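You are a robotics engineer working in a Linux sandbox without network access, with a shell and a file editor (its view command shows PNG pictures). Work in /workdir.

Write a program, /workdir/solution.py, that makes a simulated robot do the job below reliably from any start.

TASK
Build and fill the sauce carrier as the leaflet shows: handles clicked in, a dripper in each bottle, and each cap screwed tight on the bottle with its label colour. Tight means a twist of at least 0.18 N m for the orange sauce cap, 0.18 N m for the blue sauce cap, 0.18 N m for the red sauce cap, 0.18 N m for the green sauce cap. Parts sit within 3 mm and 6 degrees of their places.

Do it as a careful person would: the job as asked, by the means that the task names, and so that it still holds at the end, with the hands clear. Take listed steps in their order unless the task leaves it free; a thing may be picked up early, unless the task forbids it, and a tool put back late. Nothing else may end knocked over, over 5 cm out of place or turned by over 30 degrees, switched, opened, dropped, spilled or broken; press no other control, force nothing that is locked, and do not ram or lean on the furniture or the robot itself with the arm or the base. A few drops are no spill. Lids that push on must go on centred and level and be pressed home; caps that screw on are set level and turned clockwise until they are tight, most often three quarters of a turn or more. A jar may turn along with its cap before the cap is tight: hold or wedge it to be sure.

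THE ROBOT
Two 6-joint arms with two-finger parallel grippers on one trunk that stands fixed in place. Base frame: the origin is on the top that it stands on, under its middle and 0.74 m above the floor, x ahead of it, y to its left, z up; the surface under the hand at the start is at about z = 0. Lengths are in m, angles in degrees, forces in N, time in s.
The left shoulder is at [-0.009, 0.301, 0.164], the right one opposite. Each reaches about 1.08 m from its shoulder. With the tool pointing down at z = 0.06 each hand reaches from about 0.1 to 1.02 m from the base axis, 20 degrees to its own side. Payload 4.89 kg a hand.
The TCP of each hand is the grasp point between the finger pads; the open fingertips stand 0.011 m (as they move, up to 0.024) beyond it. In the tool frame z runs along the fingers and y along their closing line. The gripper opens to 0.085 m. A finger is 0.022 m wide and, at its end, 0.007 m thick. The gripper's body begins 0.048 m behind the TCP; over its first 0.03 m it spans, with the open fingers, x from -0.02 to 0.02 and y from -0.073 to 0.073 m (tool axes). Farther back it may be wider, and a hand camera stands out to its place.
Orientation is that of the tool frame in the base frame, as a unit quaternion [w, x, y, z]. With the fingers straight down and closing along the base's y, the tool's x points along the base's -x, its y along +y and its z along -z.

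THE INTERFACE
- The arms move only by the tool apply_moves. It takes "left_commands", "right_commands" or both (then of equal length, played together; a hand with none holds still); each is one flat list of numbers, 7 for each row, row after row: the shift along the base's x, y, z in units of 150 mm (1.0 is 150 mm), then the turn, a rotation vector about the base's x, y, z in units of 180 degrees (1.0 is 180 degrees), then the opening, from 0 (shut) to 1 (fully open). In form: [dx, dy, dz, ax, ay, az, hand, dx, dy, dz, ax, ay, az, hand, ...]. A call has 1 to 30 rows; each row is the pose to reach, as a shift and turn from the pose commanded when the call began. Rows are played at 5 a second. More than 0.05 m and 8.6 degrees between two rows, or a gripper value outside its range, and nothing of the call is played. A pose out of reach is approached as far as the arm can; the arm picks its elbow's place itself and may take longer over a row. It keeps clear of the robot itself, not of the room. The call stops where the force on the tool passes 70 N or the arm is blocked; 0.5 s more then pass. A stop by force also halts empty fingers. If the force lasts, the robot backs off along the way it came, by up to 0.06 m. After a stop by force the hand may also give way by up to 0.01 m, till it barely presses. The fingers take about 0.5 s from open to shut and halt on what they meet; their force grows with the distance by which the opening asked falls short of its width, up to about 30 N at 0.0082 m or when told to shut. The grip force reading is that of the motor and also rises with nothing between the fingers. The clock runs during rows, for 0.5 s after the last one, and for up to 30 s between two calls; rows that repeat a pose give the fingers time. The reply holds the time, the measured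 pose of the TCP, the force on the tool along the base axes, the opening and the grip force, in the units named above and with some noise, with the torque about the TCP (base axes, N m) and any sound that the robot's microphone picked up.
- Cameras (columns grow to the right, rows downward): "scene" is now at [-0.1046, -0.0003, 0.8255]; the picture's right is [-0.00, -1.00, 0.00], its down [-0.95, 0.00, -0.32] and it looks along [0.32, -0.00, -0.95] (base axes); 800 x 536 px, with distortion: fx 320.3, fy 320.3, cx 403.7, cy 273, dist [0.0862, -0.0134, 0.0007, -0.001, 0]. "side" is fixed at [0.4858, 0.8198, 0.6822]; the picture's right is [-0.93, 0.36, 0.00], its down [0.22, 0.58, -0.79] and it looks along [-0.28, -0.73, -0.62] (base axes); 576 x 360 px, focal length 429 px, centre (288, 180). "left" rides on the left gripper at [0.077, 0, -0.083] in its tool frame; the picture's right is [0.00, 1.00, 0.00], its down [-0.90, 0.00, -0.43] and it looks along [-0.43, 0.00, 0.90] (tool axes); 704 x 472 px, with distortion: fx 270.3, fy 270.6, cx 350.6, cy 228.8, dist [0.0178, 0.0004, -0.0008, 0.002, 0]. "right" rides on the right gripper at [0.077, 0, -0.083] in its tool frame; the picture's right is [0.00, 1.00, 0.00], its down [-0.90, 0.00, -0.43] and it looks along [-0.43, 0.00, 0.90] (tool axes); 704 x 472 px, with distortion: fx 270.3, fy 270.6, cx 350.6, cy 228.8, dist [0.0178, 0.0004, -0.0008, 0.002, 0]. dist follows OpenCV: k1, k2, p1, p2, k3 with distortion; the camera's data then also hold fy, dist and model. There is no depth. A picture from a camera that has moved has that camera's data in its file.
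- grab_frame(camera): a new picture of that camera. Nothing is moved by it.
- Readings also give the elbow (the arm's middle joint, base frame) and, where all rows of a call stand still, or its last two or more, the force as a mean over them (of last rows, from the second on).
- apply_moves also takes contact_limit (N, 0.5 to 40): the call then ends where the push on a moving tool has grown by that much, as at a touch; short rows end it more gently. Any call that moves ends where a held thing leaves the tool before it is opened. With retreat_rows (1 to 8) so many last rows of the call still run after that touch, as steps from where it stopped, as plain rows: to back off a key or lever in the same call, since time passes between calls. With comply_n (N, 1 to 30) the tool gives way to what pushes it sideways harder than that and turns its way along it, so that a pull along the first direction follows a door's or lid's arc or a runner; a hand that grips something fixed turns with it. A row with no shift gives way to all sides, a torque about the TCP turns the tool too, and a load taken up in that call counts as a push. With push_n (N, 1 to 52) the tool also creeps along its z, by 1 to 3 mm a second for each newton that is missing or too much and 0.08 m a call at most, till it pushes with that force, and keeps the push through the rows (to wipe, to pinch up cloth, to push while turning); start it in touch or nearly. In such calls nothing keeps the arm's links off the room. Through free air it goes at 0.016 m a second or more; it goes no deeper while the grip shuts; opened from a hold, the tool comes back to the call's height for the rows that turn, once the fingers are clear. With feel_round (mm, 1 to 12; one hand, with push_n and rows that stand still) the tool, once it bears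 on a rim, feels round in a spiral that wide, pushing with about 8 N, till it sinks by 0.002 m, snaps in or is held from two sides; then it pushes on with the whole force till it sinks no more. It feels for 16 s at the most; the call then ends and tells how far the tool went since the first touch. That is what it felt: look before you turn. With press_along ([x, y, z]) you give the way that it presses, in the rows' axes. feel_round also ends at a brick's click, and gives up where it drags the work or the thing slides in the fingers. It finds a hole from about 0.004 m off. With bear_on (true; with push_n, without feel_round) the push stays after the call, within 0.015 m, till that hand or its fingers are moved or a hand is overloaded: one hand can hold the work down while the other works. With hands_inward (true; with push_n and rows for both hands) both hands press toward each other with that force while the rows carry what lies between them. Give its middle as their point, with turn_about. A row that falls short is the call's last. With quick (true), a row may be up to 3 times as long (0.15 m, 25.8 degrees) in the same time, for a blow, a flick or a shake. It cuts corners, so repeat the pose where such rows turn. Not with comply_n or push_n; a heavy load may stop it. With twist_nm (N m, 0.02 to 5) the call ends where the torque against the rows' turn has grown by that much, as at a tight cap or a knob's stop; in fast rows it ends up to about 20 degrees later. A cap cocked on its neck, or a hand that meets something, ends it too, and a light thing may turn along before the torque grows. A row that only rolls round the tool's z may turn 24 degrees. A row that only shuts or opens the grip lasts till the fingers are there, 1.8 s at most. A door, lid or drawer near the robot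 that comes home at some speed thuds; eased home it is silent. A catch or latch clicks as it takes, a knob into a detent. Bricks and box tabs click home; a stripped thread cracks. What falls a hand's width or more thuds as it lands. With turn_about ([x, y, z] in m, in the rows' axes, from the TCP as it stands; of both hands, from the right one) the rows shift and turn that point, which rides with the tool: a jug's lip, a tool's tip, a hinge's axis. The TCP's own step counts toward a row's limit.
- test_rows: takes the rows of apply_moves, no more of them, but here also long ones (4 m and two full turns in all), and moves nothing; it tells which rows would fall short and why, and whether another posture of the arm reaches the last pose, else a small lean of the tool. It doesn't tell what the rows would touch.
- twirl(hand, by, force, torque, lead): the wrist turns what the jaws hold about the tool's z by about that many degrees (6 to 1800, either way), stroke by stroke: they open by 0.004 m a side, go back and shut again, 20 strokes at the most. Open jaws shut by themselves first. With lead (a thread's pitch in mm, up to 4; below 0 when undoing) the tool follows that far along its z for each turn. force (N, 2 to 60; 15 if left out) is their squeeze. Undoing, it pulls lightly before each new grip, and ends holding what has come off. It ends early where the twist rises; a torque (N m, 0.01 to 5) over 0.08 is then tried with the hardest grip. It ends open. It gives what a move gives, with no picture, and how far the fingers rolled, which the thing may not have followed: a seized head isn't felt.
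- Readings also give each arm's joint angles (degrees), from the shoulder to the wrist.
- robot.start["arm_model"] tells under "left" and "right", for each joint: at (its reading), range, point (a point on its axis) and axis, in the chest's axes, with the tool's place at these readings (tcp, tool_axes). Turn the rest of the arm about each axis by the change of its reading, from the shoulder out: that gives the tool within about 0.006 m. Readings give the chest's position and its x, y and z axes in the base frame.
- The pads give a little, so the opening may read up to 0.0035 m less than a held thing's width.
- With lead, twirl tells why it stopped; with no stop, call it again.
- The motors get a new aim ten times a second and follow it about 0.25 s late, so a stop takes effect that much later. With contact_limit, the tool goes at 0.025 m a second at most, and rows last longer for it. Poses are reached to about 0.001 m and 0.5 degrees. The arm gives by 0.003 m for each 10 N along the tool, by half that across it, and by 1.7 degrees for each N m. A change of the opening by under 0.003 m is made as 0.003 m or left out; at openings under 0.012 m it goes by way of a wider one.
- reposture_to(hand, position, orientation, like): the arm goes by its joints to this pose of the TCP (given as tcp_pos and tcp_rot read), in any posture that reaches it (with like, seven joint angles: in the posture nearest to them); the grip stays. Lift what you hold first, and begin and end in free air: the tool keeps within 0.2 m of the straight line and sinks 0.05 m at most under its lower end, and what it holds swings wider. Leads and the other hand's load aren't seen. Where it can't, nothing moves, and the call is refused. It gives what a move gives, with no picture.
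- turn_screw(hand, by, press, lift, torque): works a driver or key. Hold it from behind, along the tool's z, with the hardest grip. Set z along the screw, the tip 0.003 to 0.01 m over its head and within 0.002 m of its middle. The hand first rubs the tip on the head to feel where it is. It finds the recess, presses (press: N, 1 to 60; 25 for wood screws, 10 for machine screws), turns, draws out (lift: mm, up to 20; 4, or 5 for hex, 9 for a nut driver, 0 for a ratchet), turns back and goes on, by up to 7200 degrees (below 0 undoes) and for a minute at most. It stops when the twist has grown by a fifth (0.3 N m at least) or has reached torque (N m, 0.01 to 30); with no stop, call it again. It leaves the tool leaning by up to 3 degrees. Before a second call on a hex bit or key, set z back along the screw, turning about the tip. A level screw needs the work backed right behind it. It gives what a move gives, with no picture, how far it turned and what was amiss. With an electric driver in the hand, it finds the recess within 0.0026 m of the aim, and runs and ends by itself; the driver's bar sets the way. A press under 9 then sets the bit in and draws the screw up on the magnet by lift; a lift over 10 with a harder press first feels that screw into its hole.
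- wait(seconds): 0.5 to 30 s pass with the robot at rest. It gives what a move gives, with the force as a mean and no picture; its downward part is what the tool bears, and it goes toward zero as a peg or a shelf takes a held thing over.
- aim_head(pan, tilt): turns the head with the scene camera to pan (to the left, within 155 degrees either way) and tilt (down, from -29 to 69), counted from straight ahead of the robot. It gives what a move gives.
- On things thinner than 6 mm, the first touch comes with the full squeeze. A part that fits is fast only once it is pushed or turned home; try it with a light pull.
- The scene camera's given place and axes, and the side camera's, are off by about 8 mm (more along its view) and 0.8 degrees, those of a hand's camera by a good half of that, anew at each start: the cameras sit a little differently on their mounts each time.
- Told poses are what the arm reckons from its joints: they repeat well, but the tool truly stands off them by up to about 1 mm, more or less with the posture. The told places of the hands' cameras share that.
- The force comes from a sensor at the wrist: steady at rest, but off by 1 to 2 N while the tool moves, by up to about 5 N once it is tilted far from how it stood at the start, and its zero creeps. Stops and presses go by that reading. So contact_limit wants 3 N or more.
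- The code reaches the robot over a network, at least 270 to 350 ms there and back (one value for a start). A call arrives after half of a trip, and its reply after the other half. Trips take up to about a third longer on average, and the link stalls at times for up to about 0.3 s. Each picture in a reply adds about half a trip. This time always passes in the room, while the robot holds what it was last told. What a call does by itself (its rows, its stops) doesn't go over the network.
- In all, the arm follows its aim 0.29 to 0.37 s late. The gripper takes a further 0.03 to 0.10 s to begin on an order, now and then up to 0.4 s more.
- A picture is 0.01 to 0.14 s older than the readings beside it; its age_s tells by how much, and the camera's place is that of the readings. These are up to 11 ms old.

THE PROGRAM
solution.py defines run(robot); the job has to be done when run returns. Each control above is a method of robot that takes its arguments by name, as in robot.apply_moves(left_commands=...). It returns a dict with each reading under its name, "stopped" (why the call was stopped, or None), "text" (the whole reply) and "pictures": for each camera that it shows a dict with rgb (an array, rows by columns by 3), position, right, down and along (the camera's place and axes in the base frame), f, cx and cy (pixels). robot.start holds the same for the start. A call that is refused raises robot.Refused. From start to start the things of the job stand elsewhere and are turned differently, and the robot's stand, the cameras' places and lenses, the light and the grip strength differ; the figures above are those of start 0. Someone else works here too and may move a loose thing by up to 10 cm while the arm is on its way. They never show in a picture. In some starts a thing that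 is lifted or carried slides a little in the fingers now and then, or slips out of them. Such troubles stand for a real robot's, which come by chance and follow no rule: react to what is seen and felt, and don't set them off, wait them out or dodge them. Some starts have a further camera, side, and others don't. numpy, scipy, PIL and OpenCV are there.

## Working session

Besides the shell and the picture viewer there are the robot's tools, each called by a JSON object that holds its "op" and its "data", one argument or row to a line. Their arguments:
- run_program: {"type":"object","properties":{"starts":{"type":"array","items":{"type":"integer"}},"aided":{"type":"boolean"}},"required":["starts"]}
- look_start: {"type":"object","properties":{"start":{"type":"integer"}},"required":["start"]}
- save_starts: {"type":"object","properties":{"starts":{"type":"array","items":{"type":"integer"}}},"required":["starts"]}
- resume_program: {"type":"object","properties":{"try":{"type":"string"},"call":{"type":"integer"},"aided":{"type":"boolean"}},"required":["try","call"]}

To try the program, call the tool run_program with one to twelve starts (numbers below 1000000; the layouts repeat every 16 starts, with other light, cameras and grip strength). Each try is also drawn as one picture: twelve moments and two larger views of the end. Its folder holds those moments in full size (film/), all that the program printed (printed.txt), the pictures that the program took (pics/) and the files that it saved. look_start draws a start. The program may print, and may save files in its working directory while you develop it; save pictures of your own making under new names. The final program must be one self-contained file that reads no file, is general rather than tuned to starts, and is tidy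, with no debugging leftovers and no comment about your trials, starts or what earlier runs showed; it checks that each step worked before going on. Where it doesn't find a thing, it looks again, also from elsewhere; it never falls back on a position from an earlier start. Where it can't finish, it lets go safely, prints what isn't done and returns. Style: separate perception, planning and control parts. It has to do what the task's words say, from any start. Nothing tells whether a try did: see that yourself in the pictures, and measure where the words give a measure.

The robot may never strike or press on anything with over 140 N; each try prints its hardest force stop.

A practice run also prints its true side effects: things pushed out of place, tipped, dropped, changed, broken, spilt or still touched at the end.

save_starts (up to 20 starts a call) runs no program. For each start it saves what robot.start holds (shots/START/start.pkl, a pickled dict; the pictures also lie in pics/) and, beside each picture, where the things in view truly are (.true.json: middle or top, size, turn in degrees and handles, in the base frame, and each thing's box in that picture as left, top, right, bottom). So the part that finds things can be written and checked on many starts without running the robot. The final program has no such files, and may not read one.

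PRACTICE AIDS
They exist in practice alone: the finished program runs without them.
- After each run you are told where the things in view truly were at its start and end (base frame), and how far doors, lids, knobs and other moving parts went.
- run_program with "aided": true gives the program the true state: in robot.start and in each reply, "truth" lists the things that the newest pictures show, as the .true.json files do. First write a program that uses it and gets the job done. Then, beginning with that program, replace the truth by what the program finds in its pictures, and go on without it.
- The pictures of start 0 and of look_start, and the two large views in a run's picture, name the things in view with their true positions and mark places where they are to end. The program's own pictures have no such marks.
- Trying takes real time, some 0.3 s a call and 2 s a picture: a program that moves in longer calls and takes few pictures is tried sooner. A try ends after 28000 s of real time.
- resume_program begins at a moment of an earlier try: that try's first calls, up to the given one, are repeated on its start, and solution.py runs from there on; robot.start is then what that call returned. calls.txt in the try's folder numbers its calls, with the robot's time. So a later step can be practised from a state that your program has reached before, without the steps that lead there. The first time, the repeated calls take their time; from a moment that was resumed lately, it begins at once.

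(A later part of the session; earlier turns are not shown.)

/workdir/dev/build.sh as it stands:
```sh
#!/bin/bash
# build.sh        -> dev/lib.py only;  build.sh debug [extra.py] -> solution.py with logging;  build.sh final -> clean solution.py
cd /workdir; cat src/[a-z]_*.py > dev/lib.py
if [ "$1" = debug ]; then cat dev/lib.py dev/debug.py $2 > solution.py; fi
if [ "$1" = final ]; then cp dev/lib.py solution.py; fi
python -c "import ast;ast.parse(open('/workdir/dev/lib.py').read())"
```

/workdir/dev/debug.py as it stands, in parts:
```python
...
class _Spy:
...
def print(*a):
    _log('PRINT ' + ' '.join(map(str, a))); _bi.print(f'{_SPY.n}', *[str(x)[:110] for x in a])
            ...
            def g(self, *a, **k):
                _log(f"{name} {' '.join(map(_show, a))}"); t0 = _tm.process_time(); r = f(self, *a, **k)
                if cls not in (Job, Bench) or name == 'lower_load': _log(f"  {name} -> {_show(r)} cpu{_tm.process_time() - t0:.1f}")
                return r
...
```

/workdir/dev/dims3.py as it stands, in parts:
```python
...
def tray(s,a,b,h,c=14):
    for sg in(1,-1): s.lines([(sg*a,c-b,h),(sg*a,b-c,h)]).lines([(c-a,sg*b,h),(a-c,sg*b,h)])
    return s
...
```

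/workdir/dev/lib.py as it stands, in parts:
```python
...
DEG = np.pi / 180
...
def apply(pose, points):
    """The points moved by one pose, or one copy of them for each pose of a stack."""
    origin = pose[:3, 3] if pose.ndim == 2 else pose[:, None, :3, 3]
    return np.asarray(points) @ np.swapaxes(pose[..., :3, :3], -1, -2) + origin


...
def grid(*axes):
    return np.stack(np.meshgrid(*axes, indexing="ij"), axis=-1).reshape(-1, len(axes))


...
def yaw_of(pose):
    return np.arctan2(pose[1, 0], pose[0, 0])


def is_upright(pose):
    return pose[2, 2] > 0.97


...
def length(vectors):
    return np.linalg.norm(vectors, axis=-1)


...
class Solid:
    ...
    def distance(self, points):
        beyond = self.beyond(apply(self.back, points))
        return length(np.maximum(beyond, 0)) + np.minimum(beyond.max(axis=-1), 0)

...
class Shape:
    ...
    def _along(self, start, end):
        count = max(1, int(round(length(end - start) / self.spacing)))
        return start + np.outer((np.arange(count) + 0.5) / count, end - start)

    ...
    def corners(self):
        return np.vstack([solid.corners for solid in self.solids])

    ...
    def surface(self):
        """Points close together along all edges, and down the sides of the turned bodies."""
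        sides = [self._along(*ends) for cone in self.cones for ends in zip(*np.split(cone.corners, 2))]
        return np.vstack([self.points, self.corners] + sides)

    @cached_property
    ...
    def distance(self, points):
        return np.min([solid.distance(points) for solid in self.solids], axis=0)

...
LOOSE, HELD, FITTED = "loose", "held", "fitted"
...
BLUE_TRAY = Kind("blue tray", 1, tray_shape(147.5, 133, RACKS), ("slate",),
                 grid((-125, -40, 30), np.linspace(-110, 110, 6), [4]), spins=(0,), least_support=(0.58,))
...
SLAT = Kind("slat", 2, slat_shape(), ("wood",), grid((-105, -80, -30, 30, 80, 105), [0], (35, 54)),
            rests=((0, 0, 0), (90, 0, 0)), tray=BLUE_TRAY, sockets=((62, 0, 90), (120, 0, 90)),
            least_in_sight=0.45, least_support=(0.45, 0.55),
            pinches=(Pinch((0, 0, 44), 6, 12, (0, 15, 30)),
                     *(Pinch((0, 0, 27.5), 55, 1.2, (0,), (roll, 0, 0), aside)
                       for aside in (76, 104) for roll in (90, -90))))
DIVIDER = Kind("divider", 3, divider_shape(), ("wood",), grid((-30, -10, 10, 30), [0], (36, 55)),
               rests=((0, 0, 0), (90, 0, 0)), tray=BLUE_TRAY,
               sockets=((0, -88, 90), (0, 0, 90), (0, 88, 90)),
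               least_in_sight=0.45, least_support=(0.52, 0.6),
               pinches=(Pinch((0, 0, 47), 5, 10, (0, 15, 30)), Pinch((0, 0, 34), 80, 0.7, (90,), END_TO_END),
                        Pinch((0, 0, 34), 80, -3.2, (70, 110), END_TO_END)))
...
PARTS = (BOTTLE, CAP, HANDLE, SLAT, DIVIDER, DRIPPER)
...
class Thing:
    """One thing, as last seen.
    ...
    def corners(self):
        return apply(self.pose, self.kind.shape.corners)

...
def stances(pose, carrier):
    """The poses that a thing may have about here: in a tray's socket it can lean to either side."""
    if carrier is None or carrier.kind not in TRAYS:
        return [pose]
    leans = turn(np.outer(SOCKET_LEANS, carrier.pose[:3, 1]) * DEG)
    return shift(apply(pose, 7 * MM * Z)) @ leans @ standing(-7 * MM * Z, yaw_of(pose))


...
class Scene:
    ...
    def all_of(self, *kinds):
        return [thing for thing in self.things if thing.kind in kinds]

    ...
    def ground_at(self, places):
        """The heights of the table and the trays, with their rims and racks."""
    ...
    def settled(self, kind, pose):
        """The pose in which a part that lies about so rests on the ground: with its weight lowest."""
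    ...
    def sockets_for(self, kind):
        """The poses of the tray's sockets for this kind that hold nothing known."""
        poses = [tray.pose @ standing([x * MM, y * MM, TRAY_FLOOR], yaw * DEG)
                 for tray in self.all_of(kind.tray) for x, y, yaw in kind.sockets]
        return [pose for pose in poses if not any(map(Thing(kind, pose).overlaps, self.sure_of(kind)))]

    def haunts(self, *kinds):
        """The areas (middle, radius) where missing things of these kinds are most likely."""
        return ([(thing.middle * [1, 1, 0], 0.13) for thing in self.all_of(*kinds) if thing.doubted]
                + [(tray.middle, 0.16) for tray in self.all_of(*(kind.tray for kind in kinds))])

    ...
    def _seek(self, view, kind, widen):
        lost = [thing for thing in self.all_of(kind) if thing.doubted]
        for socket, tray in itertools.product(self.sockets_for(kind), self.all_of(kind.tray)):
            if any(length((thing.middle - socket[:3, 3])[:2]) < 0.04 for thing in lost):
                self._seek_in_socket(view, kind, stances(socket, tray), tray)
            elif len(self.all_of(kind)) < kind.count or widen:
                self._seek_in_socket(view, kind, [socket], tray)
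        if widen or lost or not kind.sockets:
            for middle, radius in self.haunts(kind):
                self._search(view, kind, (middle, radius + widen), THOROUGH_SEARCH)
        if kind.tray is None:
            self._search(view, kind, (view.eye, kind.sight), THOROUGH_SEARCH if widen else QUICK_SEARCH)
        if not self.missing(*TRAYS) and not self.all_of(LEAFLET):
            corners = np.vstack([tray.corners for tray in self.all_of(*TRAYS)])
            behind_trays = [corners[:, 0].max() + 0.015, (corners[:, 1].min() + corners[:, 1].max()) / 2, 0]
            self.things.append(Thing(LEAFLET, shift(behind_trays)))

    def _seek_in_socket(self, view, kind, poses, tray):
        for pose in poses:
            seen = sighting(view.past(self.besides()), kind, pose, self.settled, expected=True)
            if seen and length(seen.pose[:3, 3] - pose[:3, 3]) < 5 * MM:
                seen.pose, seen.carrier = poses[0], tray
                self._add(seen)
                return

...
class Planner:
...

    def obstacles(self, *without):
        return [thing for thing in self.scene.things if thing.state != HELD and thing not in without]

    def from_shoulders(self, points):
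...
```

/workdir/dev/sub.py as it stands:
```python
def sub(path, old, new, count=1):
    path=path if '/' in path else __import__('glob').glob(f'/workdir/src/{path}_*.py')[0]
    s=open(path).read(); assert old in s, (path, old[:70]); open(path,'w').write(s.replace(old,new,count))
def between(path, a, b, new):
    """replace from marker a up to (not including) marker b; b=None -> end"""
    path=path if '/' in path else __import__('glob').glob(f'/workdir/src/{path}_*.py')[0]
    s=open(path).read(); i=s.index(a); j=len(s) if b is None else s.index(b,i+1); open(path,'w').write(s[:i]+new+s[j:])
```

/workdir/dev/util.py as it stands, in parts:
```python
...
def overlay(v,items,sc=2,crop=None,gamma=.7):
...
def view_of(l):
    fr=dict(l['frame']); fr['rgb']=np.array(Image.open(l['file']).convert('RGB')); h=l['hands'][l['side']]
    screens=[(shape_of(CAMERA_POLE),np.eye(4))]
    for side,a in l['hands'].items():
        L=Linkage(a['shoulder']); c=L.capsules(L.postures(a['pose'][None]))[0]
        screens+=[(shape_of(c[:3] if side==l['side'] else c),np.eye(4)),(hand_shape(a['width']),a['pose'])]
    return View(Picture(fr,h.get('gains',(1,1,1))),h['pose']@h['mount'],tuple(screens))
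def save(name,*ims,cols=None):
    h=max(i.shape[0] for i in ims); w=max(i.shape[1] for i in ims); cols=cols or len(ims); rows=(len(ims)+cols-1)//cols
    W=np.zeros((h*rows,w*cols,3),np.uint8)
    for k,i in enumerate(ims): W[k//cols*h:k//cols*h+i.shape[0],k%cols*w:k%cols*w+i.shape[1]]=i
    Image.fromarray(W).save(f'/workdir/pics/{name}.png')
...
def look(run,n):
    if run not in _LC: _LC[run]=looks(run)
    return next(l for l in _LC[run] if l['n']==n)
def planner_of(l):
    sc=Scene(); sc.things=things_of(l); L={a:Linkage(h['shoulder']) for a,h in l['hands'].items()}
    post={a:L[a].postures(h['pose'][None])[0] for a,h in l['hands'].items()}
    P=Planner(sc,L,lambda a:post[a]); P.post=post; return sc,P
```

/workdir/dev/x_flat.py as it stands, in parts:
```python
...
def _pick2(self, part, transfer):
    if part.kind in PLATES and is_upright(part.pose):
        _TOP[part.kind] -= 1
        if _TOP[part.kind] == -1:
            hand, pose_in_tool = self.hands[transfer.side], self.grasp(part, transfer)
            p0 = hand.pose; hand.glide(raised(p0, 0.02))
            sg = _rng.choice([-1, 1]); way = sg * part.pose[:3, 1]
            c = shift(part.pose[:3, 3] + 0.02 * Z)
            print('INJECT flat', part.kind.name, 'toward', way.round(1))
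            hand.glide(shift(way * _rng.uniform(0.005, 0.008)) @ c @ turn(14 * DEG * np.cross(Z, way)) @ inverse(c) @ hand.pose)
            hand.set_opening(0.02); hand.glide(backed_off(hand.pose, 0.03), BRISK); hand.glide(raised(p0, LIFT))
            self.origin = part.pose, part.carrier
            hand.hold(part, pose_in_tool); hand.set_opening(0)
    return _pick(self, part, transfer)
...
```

```bash
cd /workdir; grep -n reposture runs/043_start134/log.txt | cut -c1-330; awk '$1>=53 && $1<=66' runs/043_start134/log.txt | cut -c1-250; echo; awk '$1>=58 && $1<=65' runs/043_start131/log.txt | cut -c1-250
```

```text
1:1 4 reposture {'hand': 'left', 'position': [0.08099916486989096, 0.03645522372372318, 0.34209999999999996], 'like': [66.42, -18.048861373254, 0.0, 105.72231648474794, 87.67345511149395, 90.0, 0.0], 'orientation': [5.123118428485754e-17, 0.5477092580752744, 0.8366687329036697, -3.353751948826282e-17]} time_s: 3.7
53 142   mv l n2  p[396.4 842.9 120.4] w0.0 F[ 0.3 -0.3  0.4] T[0.01 0.04 0.01] 
53 142 PRINT Setback: the slat slipped out of the fingers.
53 142 recover 
54 144   mv l n5  p[395.8 842.4 190.6] w0.0 F[-0.2  0.3 -0.1] T[-0.06 -0.03  0.  ] 
55 144   update cpu2.4 ~< slat [389.7 843.9  19. ] y-90.9 up0.00 loose> true-est[ 0.8 -0.3 -0. ] yaw-91.0 tilt90
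55 144 find base slat
55 144 pick_up < slat [389.7 843.9  19. ] y-90.9 up0.00 loose> T(left w55 lean90 c2.15)
55 144 stand_before left < slat [389.7 843.9  19. ] y-90.9 up0.00 loose> [76.  18.9 27.5] 0.0690
55 144 route [ 1.15  0.52  0.27 -0.01  0.   -2.74] [ 1.15  0.44  0.19  0.   -0.   -2.74] [-2.9322,2.9322] 0.0690 []
55 144   route -> [[ 1.15  0.44  0.19  0.   -0.   -2.74]] cpu0.0
56 152   mv l n4  p[361.  768.5 107.7] w69.1 F[0.4 0.3 0.3] T[-0.05  0.05  0.01] 
57 152   update cpu0.1 
57 152   closeup True < slat [391.4 843.2  19. ] y-91.0 up0.00 loose> moved[-0.  0.  0.] sup0.79 true-est[-0.9  0.3 -0. ] yaw-91.0 tilt90 cpu0.1
58 154   mv l n3  p[362.6 767.1  78. ] w69.1 F[ 0.4 -0.4  0. ] T[0.03 0.06 0.01] 
59 156   mv l n10 {'contact_limit': 6} p[362.5 767.4  75.4] w69.1 F[0.4 0.3 2.1] T[-0.05  0.08  0.  ] {'stopped': 'stopped in row 4 (left hand): touch li', 'stopped in row 4 (left hand)': "touch lies on the row's line, as far a"}
59 156 PRINT Setback: the left arm met something.
59 156 recover 
60 158   mv l n5  p[363.  767.3 145. ] w69.1 F[ 0.2  0.1 -0.3] T[-0.03  0.02 -0.01] 
61 158   update cpu0.2 
61 158 find base slat
61 158 pick_up < slat [390.9 843.4  19. ] y-90.7 up0.00 loose> T(left w55 lean90 c3.22)
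61 158 stand_before left < slat [390.9 843.4  19. ] y-90.7 up0.00 loose> [76.  18.9 27.5] 0.0690
61 158 route [ 1.15  0.44  0.22  0.    0.   -2.74] [ 1.15  0.44  0.19  0.   -0.   -2.73] [-2.9322,2.9322] 0.0691 []
61 158   route -> [[ 1.15  0.44  0.19  0.   -0.   -2.73]] cpu0.0
62 163   mv l n2  p[362.7 768.7 108.4] w69.1 F[ 0.4 -0.1  0. ] T[0.01 0.03 0.01] 
63 163   update cpu0.2 
63 163   closeup True < slat [391.1 843.7  19. ] y-90.7 up0.00 loose> moved[-0. -0. -0.] sup0.82 true-est[-0.6 -0.  -0. ] yaw-91.0 tilt90 cpu0.1
64 165   mv l n3  p[362.4 767.2  77.9] w69.1 F[0.2 0.2 0.1] T[-0.03  0.01  0.01] 
65 167   mv l n10 {'contact_limit': 6} p[362.4 767.6  75.6] w69.1 F[ 1.  -0.2  2.1] T[ 0.01  0.1  -0.01] {'stopped': 'stopped in row 3 (left hand): touch li', 'stopped in row 3 (left hand)': "touch lies on the row's line, as far a"}
65 167 PRINT Setback: the left arm met something.
65 167 recover 
66 169   mv l n5  p[362.4 767.2 145. ] w69.1 F[-0.2 -0.4 -0.8] T[ 0.04 -0.03  0.01] 

58 127   mv l n2  p[397.6 450.3 121. ] w0.0 F[-0.2 -0.1  0.5] T[ 0.01 -0.03 -0.01] 
58 127 PRINT Setback: the slat slipped out of the fingers.
58 127 recover 
59 129   mv l n5  p[397.  450.3 191.4] w0.0 F[-0.7  0.2 -0.4] T[-0.03 -0.11 -0.03] 
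60 129   update cpu4.2 ~< slat [393.4 450.7  19. ] y-90.5 up0.00 loose> true-est[-1.9 -2.   0. ] yaw-90.0 tilt90
60 129 find base slat
60 129 pick_up < slat [393.4 450.7  19. ] y-90.5 up0.00 loose> T(left w55 lean90 c2.17)
60 129 stand_before left < slat [393.4 450.7  19. ] y-90.5 up0.00 loose> [-76.   18.9  27.5] 0.0690
60 129 route [ 0.5   0.31  0.27  0.   -0.01  1.06] [ 0.76  0.3   0.19 -0.    0.    0.8 ] [-2.9322,2.9322] 0.0690 []
60 129   route -> [[ 0.76  0.3   0.19 -0.    0.    0.8 ]] cpu0.1
61 136   mv l n4  p[366.6 527.  107.3] w69.6 F[0.6 0.6 0.3] T[-0.08  0.09  0.  ] 
62 136   update cpu0.1 
62 136   closeup True < slat [392.2 450.   19. ] y-90.7 up0.00 loose> moved[-1.25 -0.74 -0.18] sup0.75 true-est[-0.7 -1.3  0. ] yaw-90.0 tilt90 cpu0.1
63 139   mv l n3  p[365.3 526.7  78.5] w69.6 F[ 0.3 -0.1  0.6] T[ 0.02  0.05 -0.01] 
64 140   mv l n10 {'contact_limit': 6} p[365.2 526.6  76. ] w69.6 F[0.7 0.2 2.4] T[-0.03  0.07  0.  ] {'stopped': 'stopped in row 3 (left hand): touch li', 'stopped in row 3 (left hand)': "touch lies on the row's line, as far a"}
64 140 PRINT Setback: the left arm met something.
64 140 recover 
65 142   mv l n5  p[365.4 526.2 146.1] w69.6 F[ 0.1  0.9 -0.9] T[-0.12  0.02 -0.02] 
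```

```bash
cd /workdir; awk '$1>=170 && $1<=183' runs/043_start133/log.txt | cut -c1-220; echo; awk '$1>=166 && $1<=179' runs/043_start248/log.txt | cut -c1-220 | grep -v route; echo;  awk '$1>=224 && $1<=227 || $1>=240 && $1<=246' runs/043_start248/log.txt | cut -c1-220 | grep -v route
```

```text
170 409   mv r n1  p[350.4 218.8  38.7] w80.0 F[ 0.3  0.3 -1.3] T[ 0.02  0.07 -0.02] 
171 410   mv r n1  p[350.4 218.8  38.9] w80.0 F[ 0.1  0.  -1.3] T[ 0.08  0.04 -0.04] 
172 414   mv r n20 {'contact_limit': 5} p[350.1 218.5  18.3] w80.0 F[ 0.8 -0.9 -0.6] T[ 0.21  0.13 -0.02] {'stopped': 'stopped in row 14 (right hand): touch ', 'stopped in row 14 (right hand)': "touch lies on the row's l
172 414   lower_load -> 0.0004 cpu0.0
173 416   mv r n2  p[350.  218.5  18.3] w85.2 F[ 0.3 -0.2 -1.3] T[ 0.1   0.07 -0.03] 
174 418   mv r n5  p[350.3 194.4  83.1] w85.2 F[ 0.1  0.  -1.1] T[ 0.08  0.04 -0.06] 
174 418 find base divider
174 418 pick_up < divider [335.3 361.4   4. ] y89.6 up1.00 loose> T(right w5 lean0 c0.30)
174 418 stand_before right < divider [335.3 361.4   4. ] y89.6 up1.00 loose> [-0.   0.  61.3] 0.0260
174 418 route [ 0.85  0.59  0.15 -0.27  0.23 -2.45] [ 1.07  0.82  0.21 -0.    0.    0.49] [-2.9322,2.9322] 0.0850 []
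174 418   route -> [[ 1.07  0.82  0.21 -0.    0.    0.49]] cpu0.1
175 422   mv r n14  p[350.4 274.4 105.8] w26.0 F[ 0.5  0.  -1.8] T[0.03 0.1  0.  ] 
176 426   mv r n14  p[335.3 362.4 135.3] w26.0 F[-0.3 -0.3 -1.1] T[ 0.06 -0.04  0.  ] 
177 426   update cpu0.1 
177 426   closeup True < divider [334.  362.1   4. ] y89.8 up1.00 loose> moved[-1.27  0.75  0.26] sup0.07 true-est[  16.  -132.1  -29. ] yaw0.0 tilt90 cpu0.4
178 428   mv r n3  p[334.1 361.7 105.4] w26.0 F[ 0.5 -0.6 -1.2] T[0.09 0.08 0.01] 
179 431   mv r n10 {'contact_limit': 6} p[334.1 362.1  65. ] w26.0 F[ 0.2  0.7 -1.2] T[-0.08  0.04  0.01] 
180 432   mv r n1  p[334.2 362.2  65.3] w26.0 F[ 0.4  0.  -1.3] T[-0.01  0.07  0.  ] 
181 434   mv r n2  p[334.1 362.2  65.2] w0.0 F[ 0.4  0.3 -1.1] T[-0.05  0.07  0.  ] 
182 435   mv r n2  p[334.  362.   66.2] w18.7 F[ 0.5  0.  -1.5] T[0.   0.08 0.01] 
182 435 PRINT Setback: the fingers did not close on the divider.
182 435 recover 
183 437   mv r n5  p[333.8 362.6 135.9] w18.7 F[-0.3  0.2 -0.9] T[-0.01 -0.03  0.  ] 

166 380   mv l n2  p[335.3 638.4 125.8] w0.0 F[ 0.5 -0.2  0. ] T[ 0.03  0.07 -0.01] 
166 380 PRINT Setback: the divider slipped out of the fingers.
166 380 recover 
167 382   mv l n5  p[335.8 638.5 195.5] w0.0 F[ 0.2 -0.5  0.2] T[0.09 0.03 0.  ] 
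168 382   update cpu3.9 ~< divider [347.9 639.    7.8] y90.1 up0.22 loose> true-est[-0.2 -0.4  1.1] yaw-90.0 tilt71
168 382 find base divider
168 382 pick_up < divider [347.9 639.    7.8] y90.1 up0.22 loose> T(left w80 lean70 c2.93)
168 382 stand_before left < divider [347.9 639.    7.8] y90.1 up0.22 loose> [-0.  15.2 39.5] 0.0850
169 393   mv l n14  p[391.6 643.9 100.4] w85.3 F[-0.6 -0.7  0.4] T[ 0.09 -0.06  0.02] 
170 393   update cpu0.1 
170 393   closeup True < divider [348.1 639.3   7.7] y89.3 up0.22 loose> moved[-0. -0.  0.] sup0.76 true-est[-0.4 -0.3  1. ] yaw-90.0 tilt71 cpu0.1
171 395   mv l n3  p[388.5 642.2  72.1] w85.3 F[-0.3 -0.1  1.1] T[ 0.03 -0.05  0.03] 
172 398   mv l n10 {'contact_limit': 6} p[383.6 640.2  30.3] w85.3 F[-0.3 -0.3  0.1] T[ 0.03 -0.04  0.03] 
173 400   mv l n1  p[382.7 639.4  31.6] w85.3 F[-1.2 -0.8  0.1] T[ 0.11 -0.17  0.02] 
174 401   mv l n1  p[383.1 640.8  31.4] w85.3 F[-1.1 -0.6  0. ] T[ 0.07 -0.14  0.02] 
175 402   mv l n1  p[383.9 640.2  31.7] w85.3 F[-0.4 -0.6  0.3] T[ 0.08 -0.05  0.01] 
176 403   mv l n1  p[383.7 639.9  30.3] w85.3 F[-0.5 -0.5  0.1] T[ 0.07 -0.05  0.01] 
177 406   mv l n2  p[383.3 639.7  30.5] w79.9 F[-0.5 -0.5  0.3] T[ 0.05 -0.03  0.  ] 
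178 408   mv l n5  p[382.8 639.3  91. ] w47.6 F[-0.8  0.  -0.9] T[ 0.   -0.07  0.03] {'stopped': 'stopped in row 5 (left hand): the held thing left the tool; the commanded pose is now the measured one', 'stopped in row 5
178 408 PRINT Setback: the left arm stopped in row 5 (left hand): the held thing left the tool; the commanded pose is now the measured one.
178 408 recover 
179 410   mv l n5  p[382.5 638.9 151.2] w0.0 F[-0.4  0.  -0.6] T[ 0.   -0.04  0.01] 
179 410 PRINT Setback: the divider slipped out of the fingers.
179 410 recover 
179 410 find base divider
179 410 go_to_see [0.37 0.64 0.02] 0.2400 []

224 710   mv r n16  p[-184.7 -714.8  341.8] w20.1 F[ 1.2 -0.7  0.4] T[ 0.12  0.14 -0.01] 
225 714   mv l n18  p[370.7 614.5 135.5] w25.8 F[-1.1  0.7  0.5] T[-0.1  -0.16  0.  ] 
226 714   update cpu7.3 ~< divider [371.1 614.8   4. ] y-0.3 up1.00 loose?> true-est[ 11.9  23.2 -13. ] yaw-92.0 tilt90
226 714   closeup False < divider [371.1 614.8   4. ] y-0.3 up1.00 loose?> moved[0. 0. 0.] sup0.12 true-est[ 11.9  23.2 -13. ] yaw-92.0 tilt90 cpu0.1
226 714 PRINT Setback: the left arm does not see the divider where it was.
226 714 recover 
226 714 find base divider
226 714 go_to_see [0.37 0.6  0.02] 0.2400 []
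227 726   mv l n10  p[407.5 536.3 248.5] w25.8 F[-1.1  0.4 -0.5] T[-0.01 -0.19 -0.04] 
240 780   mv l n21  p[329.8   4.7 262.2] w79.9 F[ 1.6  0.1 -0.7] T[-0.06  0.29 -0.12] 
241 781   mv r n2  p[-184.4 -715.3  341.7] w25.8 F[ 1.1 -0.8  0.6] T[ 0.13  0.12 -0.02] 
242 786   mv r n18  p[ 352.7 -573.6  347.5] w25.8 F[ 0.2 -1.1  0.4] T[ 0.16 -0.02  0.  ] 
243 790   mv r n15  p[329.3 -73.3 323.4] w25.8 F[ 0.5 -1.  -0.1] T[0.15 0.01 0.05] 
244 792   mv r n3  p[330.2 -51.3 301.8] w25.8 F[ 0.3 -0.5  0.4] T[ 0.03 -0.03  0.03] 
245 794   mv r n9 {'contact_limit': 6} p[330.  -31.4 281.4] w25.8 F[ 0.4 -0.9  0.2] T[-0.02 -0.01  0.04] {'stopped': 'stopped in row 9 (right hand): touch l', 'stopped in row 9 (right hand)': "touch lies on the row's lin
245 794 PRINT Setback: the right arm met something.
245 794 recover 
245 794 set_down left [357.6 639.3   6.7] None
246 799   mv r n16  p[ 363.7 -550.   347.8] w25.8 F[ 1.  -0.2  0.3] T[0.03 0.14 0.  ] 
```

```bash
cd /workdir/dev; cat > tmp2.py <<'E'
from util import *
ims=[]
for run,n in (('043_start134',57),('043_start131',62)):
    l=look(run,n); sc,P=planner_of(l)
    for t in sc.all_of(DIVIDER,SLAT): print(t.kind.name,(t.middle*1000).round(1),t.doubted,t.state,bool(t.carrier))
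    print([(x['centre'],x['tilt']) for x in l['truth'] if 'divider' in x['name']])
    ims.append(overlay(view_of(l),[(t.kind.shape,t.pose) for t in sc.all_of(DIVIDER,SLAT)],1))
save('a',*ims)
E
python tmp2.py; grep -n "divider" ../runs/043_start131/log.txt | head -5 | cut -c1-400
```

```text
slat [362.2 844.3  19. ] False loose False
slat [453.4 842.4  31.5] False loose True
divider [334.8 932.2  32. ] False loose True
divider [333.5 844.2  32. ] False loose True
[([0.332, 0.932, 0.032], 9), ([0.331, 0.843, 0.032], 9), ([0.33, 0.756, 0.032], 9)]
slat [302.6 140.2  39.5] False fitted True
divider [335.2 363.3  32. ] False loose True
divider [335.9 451.3  32. ] False loose True
slat [365.9 451.   19. ] False loose False
[([0.332, 0.538, 0.032], 9), ([0.332, 0.45, 0.032], 9), ([0.332, 0.362, 0.032], 9)]
28:23 54   update cpu0.1 +< divider [335.7 363.3   4. ] y89.8 up1.00 loose>s0.64 true-est[-0.7 -1.3  0. ] yaw-90.0 tilt0 +< divider [336.  451.3   4. ] y89.8 up1.00 loose>s0.52 true-est[-1.  -1.3  0. ] yaw-90.0 tilt0
199:110 240 PRINT Not done: slat, divider, divider, divider, orange bottle, blue bottle, red bottle, green bottle, orange dripper, blue dripper, red dripper, green dripper, orange cap, blue cap, red cap, green cap, handle, handle.
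```

View /workdir/pics/a.png

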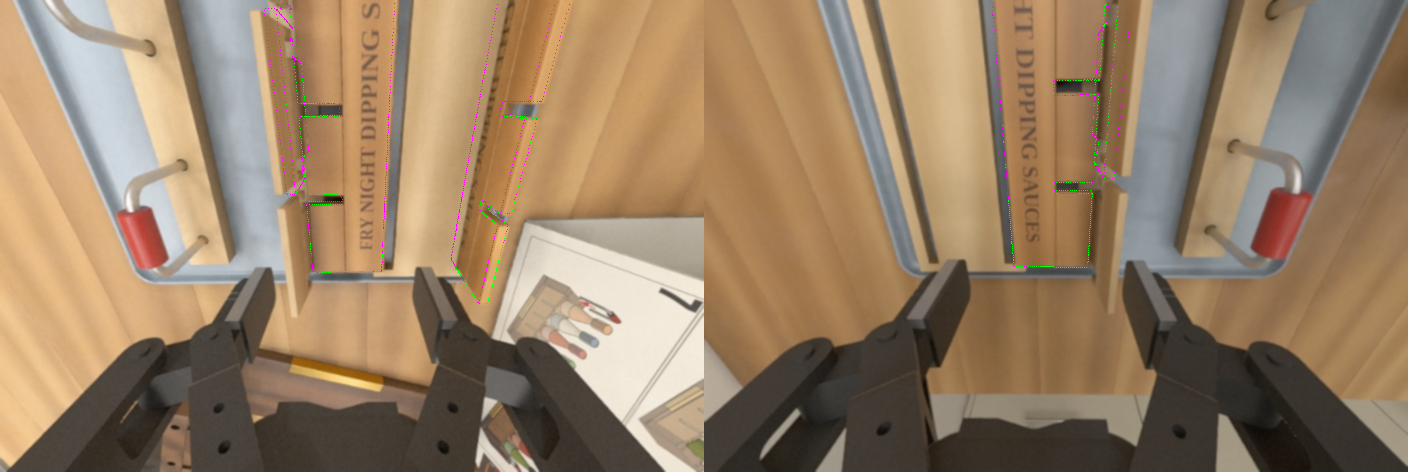

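```bash
cd /workdir; cat > dev/tmp.py <<'E'
from sub import *
sub('e','''    def haunts(self''','''    def presumed(self):
        """What may yet stand in the sockets, for the kinds that have not all been found."""
        return [Thing(kind, pose) for kind in PARTS if len(self.all_of(kind)) < kind.count
                for pose in self.sockets_for(kind) if not self._lie_by(pose, self.all_of(kind))]

    @staticmethod
    def _lie_by(socket, things):
        return any(length((thing.middle - socket[:3, 3])[:2]) < 0.04 for thing in things)

    def haunts(self''')
sub('e','''            if any(length((thing.middle - socket[:3, 3])[:2]) < 0.04 for thing in lost):
                self._seek_in_socket(view, kind, stances(socket, tray), tray)
            elif len(self.all_of(kind)) < kind.count or widen:
''','''            if widen or self._lie_by(socket, lost):
                self._seek_in_socket(view, kind, stances(socket, tray), tray)
            elif len(self.all_of(kind)) < kind.count:
''')
sub('g','''    def obstacles(self, *without):
        return [thing for thing in self.scene.things if thing.state != HELD and thing not in without]
''','''    def obstacles(self, part=None):
        """The things that are in the way; to a part that has fallen over, also those that are only presumed."""
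        things = [thing for thing in self.scene.things if thing.state != HELD and thing is not part]
        return things + (self.scene.presumed() if part and not is_upright(part.pose) else [])
''')
E
cd dev; python tmp.py; cd ..; dev/build.sh; python dev/lint.py; grep -n "obstacles(" src/*.py | grep -v "obstacles()" | cut -c1-150; cd dev; cat > tmp2.py <<'E'
from util import *
l=look('043_start248',170); sc,P=planner_of(l); tray=sc.all_of(BLUE_TRAY)[0]; print(tray.pose[:3,3]*1000,yaw_of(tray.pose)/DEG)
t=[t for t in sc.all_of(DIVIDER) if not is_upright(t.pose)][0]; p=t.pose
for i in range(3):
    pts=apply(p,DIVIDER.shape.surface); g=pts[:,2]-sc.ground_at(pts); print(p[:3,3]*1000,p[2,:3],g.min()*1000,pts[g.argmin()]*1000,apply(p,DIVIDER.shape.centroid)*1000); p=sc.settled(DIVIDER,p)
print([x for x in l['truth'] if 'divider' in x['name'] and x['tilt']>20])
save('a',overlay(view_of(l),[(t.kind.shape,t.pose)],2,(150,50,550,350)))
E
python tmp2.py
```

```text
2680 lines
src/g_plans.py:116:    def obstacles(self, part=None):
src/g_plans.py:203:        kind, things = thing.kind, self.obstacles(thing)
src/g_plans.py:320:        lines = [(self.obstacles(part), 0, lambda poses, share: backed_off(poses, share * STAND_OFF)),
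src/g_plans.py:321:                 (self.obstacles(part), 0, lambda poses, share: shift(stroke) @ backed_off(poses, share * STAND_OFF))]
src/g_plans.py:332:        surface, things = apply(part.pose, part.kind.shape.surface), self.obstacles(part)
src/g_plans.py:374:        things = [thing for thing in self.obstacles(base) if thing.state == LOOSE]
src/g_plans.py:377:        picks = self._able_hands(BASE, base.pose, 0, self.obstacles(base))
[335.21 549.58   0.  ] 0.07821145389013737
[347.87 639.     7.75] [-0.05  0.97  0.22] -2.0816681711721685e-14 [386.81 599.44  16.  ] [377.48 639.4   14.47]
[347.87 639.     7.75] [-0.05  0.97  0.22] -2.0816681711721685e-14 [386.81 599.44  16.  ] [377.48 639.4   14.47]
[347.87 639.     7.75] [-0.05  0.97  0.22] -2.0816681711721685e-14 [386.81 599.44  16.  ] [377.48 639.4   14.47]
[{'name': 'divider', 'centre': [0.375, 0.639, 0.015], 'size': [0.08, 0.005, 0.056], 'yaw': -90.0, 'tilt': 71, 'foot_top_z': [0.003, 0.027]}]
```

View /workdir/pics/a.png

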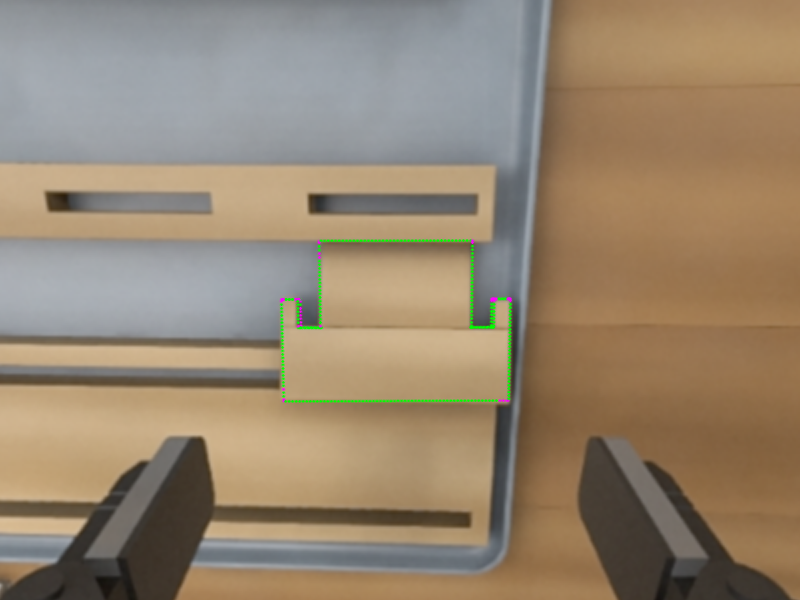

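```bash
cd /workdir; cat > dev/tmp.py <<'E'
from sub import *
sub('b','''        """Points close together along all edges, and down the sides of the turned bodies."""
        sides = [self._along(*ends) for cone in self.cones for ends in zip(*np.split(cone.corners, 2))]
        return np.vstack([self.points, self.corners] + sides)
''','''        """Points close together along all edges, and in lines down the sides of the solids."""
        lines = [ends for cone in self.cones for ends in zip(*np.split(cone.corners, 2))]
        for box in (solid for solid in self.solids if isinstance(solid, Box)):
            lines += [ends for feet in (box.corners[0::4], box.corners[2::4])
                      for ends in np.linspace(*feet, 6)[1:-1, None] + np.outer((0, 1), (box.high - box.low) * Z)]
        return np.vstack([self.points, self.corners] + [self._along(*ends) for ends in lines])
''')
E
cd dev; python tmp.py; cd ..; dev/build.sh; python dev/lint.py; cd dev; python tmp2.py; python -c "
from lib import *
print(len(SLAT.shape.surface),len(DIVIDER.shape.surface), np.abs(SLAT.shape.distance(SLAT.shape.surface)).max())"; cd ..; grep -h -A22 "hand_over" runs/043_start247/log.txt | grep -v route | cut -c1-200 | head -24;  grep -h "inhand \(slat\|div\)" runs/043_start{245,247,133}/log.txt | cut -c1-150 | grep -v "tilt0$"; python dev/t_ins.py 043 2>&1 | tail -8
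```

```text
2683 lines
[335.21 549.58   0.  ] 0.07821145389013737
[347.87 639.     7.75] [-0.05  0.97  0.22] -3.1825881373716385 [386.69 663.36  12.82] [377.48 639.4   14.47]
[348.66 639.64   7.06] [0.03 0.95 0.31] 4.6499193384619275e-09 [386.74 599.4   16.  ] [377.48 639.4   16.6 ]
[348.66 639.64   7.06] [0.03 0.95 0.31] 0.0 [386.74 599.4   16.  ] [377.48 639.4   16.6 ]
[{'name': 'divider', 'centre': [0.375, 0.639, 0.015], 'size': [0.08, 0.005, 0.056], 'yaw': -90.0, 'tilt': 71, 'foot_top_z': [0.003, 0.027]}]
2776 1068 0.0
57 122 hand_over left T(left w55 lean90 c2.56)
58 127   mv l n10  p[495.  351.2 204.6] w55.1 F[ 0.4 -0.2 -1. ] T[0.05 0.03 0.01] 
59 130   mv l n10  p[406.   13.8 263.3] w54.7 F[-0.2  0.2 -1.8] T[-0.15 -0.04  0.04] 
60 131   mv r n2  p[-184.5 -715.3  342.2] w25.9 F[-0.5  0.2 -0.4] T[-0.02 -0.06 -0.01] 
61 136   mv r n18  p[ 387.4 -669.5  325.5] w25.9 F[-1.  -0.4 -1.3] T[ 0.04 -0.15  0.02] 
62 141   mv r n18  p[330.6 -69.7 342.7] w25.9 F[-0.9 -0.2  0.4] T[ 0.02 -0.04 -0.1 ] 
63 142   mv r n2  p[330.1 -70.1 320.3] w25.9 F[-1.   0.6  1. ] T[-0.16 -0.04 -0.1 ] 
64 144   mv r n3  p[329.3 -48.2 297.9] w25.9 F[-0.8  0.1  1. ] T[-0.07 -0.06 -0.09] 
65 147   mv r n9 {'contact_limit': 6} p[330.5 -20.4 269.7] w25.9 F[-0.6 -0.1  1. ] T[-0.08 -0.01 -0.06] 
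66 148   mv r n1  p[330.6 -20.7 269.6] w25.9 F[-0.9  0.3  1. ] T[-0.12 -0.03 -0.09] 
67 149   mv r n1  p[330.1 -19.6 270. ] w25.9 F[-0.8  0.6  0.9] T[-0.12 -0.03 -0.05] 
68 150   mv r n1  p[330.2 -20.9 270. ] w25.9 F[-1.2  0.7  0.8] T[-0.11 -0.06 -0.12] 
69 152   mv r n1  p[329.7 -19.9 270.1] w25.9 F[-0.6  0.7  0.6] T[-0.09 -0.01 -0.09] 
70 153   mv r n2  p[329.7 -20.1 270. ] w6.1 F[-0.7  0.4  0.5] T[-0.18 -0.06  0.  ] 
71 155   mv l n2  p[406.2  13.9 263.4] w68.8 F[-0.5  0.4 -0.9] T[-0.1  -0.02  0.08] 
72 157   mv l n5  p[406.7  63.  312.9] w68.8 F[ 0.   0.  -1.1] T[-0.09  0.    0.03] 
72 157 insert right slat(0, -30.65, 12) [ 0. -0.  0.]
--
205 468 hand_over left T(left w80 lean90 c2.10)
206 475   mv l n8  p[330.3   4.2 262.8] w79.9 F[-1.   0.1 -0.9] T[-0.07 -0.09  0.11] 
207 476   mv r n2  p[-184.5 -715.9  342.3] w25.9 F[-0.7 -0.1  0.3] T[ 0.   -0.13  0.01] 
208 481   mv r n18  p[ 385.7 -668.1  325.5] w25.9 F[-1.4 -0.5 -0.7] T[ 0.03 -0.22  0.06] 
209 486   mv r n18  p[329.9 -73.6 344.3] w25.9 F[-0.2 -0.1  0.7] T[-0.04  0.03  0.02] 
210 487   mv r n2  p[329.8 -73.9 321.6] w25.9 F[-1.   0.1  1.5] T[-0.14 -0.04 -0.1 ] 
69 153   inhand slat [ 0.  0.  0.  0. -0. -0.] sup0.57 true-est[-0.1  1.3  1.1] yaw-96.0 tilt102
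85 198   inhand slat [-0.  0. -0.  0. -0.  0.] sup0.72 true-est[ 1.5 -0.5 -0.6] yaw160.0 tilt1
130 294   inhand divider [ 0. -0.  0. -0.  0. -0.] sup0.34 true-est[-2.4  0.1  0. ] yaw-91.0 tilt70
132 299   inhand divider [ 0.  0.  0.  0. -0. -0.] sup0.44 true-est[-0.4 -1.3 -0.1] yaw-2.0 tilt87
152 348   inhand divider [0. 0. 0. 0. 0. 0.] sup0.63 true-est[-0.5 -0.1 -0.2] yaw-2.0 tilt90
57 122   inhand slat [ 0. -0.  0. -0. -0. -0.] sup0.45 true-est[-0.   1.7  0.9] yaw-97.0 tilt103
186 427   inhand divider [-0.  0.  0.  0. -0. -0.] sup0.50 true-est[-1.1 -0.1  0.1] yaw-90.0 tilt70
189 434   inhand divider [ 0. -0.  0.  0. -0. -0.] sup0.44 true-est[-0.3  1.3  0.5] yaw-180.0 tilt83
205 468   inhand divider [0. 0. 0. 0. 0. 0.] sup0.62 true-est[-0.   1.6 -0.2] yaw-180.0 tilt90
35 71   inhand slat [ 0.  0. -0. -0. -0.  0.] sup0.48 true-est[-0.1  0.1 -0.2] yaw160.0 tilt1
70 147   inhand slat [-0. -0. -0. -0. -0.  0.] sup0.68 true-est[-0.6 -1.  -0.8] yaw-91.0 tilt90
89 196   inhand slat [-0.02 -0.02  6.   -0.    0.    0.  ] sup0.55 true-est[-0.8  0.7  3.9] yaw159.0 tilt1
161 388   inhand divider [ 0. -0.  0.  0. -0.  0.] sup0.73 true-est[ 0.1  0.2 -0.1] yaw-90.0 tilt72
165 401   inhand divider [ 0. -0.  0.  0.  0.  0.] sup0.74 true-est[ 0.4  0.3 -0. ] yaw0.0 tilt88
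199 488   inhand divider [ 0.  0.  0. -0. -0.  0.] sup0.61 true-est[ 0.2  0.4 -0.3] yaw0.0 tilt90
slat1 [(1, 5)] sd [0.65 1.05 0.42] max [1.1 1.5 1. ]
slat2 [(1, 3), (2, 1)] sd [0.74 0.6  0.22] max [1.6 1.  0.4]
divider [(1, 10), (2, 2)] sd [0.89 0.55 0.17] max [1.7 0.9 0.3]
```

```bash
cd /workdir; cat > dev/tmp.py <<'E'
from sub import *
between('b','''        for box in (solid for solid''','''        return np.vstack([self.points, self.corners] + [self''','''        lines += [np.array([np.r_[foot, box.low[2]], np.r_[foot, box.high[2]]])
                  for box in self.solids if isinstance(box, Box)
                  for foot in grid(np.linspace(box.low[0], box.high[0], 6)[1:-1], (box.low[1], box.high[1]))]
''')
E
cd dev; python tmp.py; cd ..; sed -i 's/sg = _rng.choice(\[-1, 1\]); way = sg \* part.pose\[:3, 1\]/sg = _rng.choice([-1, 1]) if part.kind is DIVIDER else np.sign(part.pose[0, 1]) * (-1 if part.pose[0, 3] - part.carrier.pose[0, 3] < 0.09 else 1); way = sg * part.pose[:3, 1]/' dev/x_flat.py; dev/build.sh debug dev/x_flat.py; python dev/lint.py; cd dev; python tmp2.py | head -3
```

```text
2683 lines
[335.21 549.58   0.  ] 0.07821145389013737
[347.87 639.     7.75] [-0.05  0.97  0.22] -3.1825881373716385 [386.69 663.36  12.82] [377.48 639.4   14.47]
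[348.66 639.64   7.06] [0.03 0.95 0.31] 4.6499193384619275e-09 [386.74 599.4   16.  ] [377.48 639.4   16.6 ]
```

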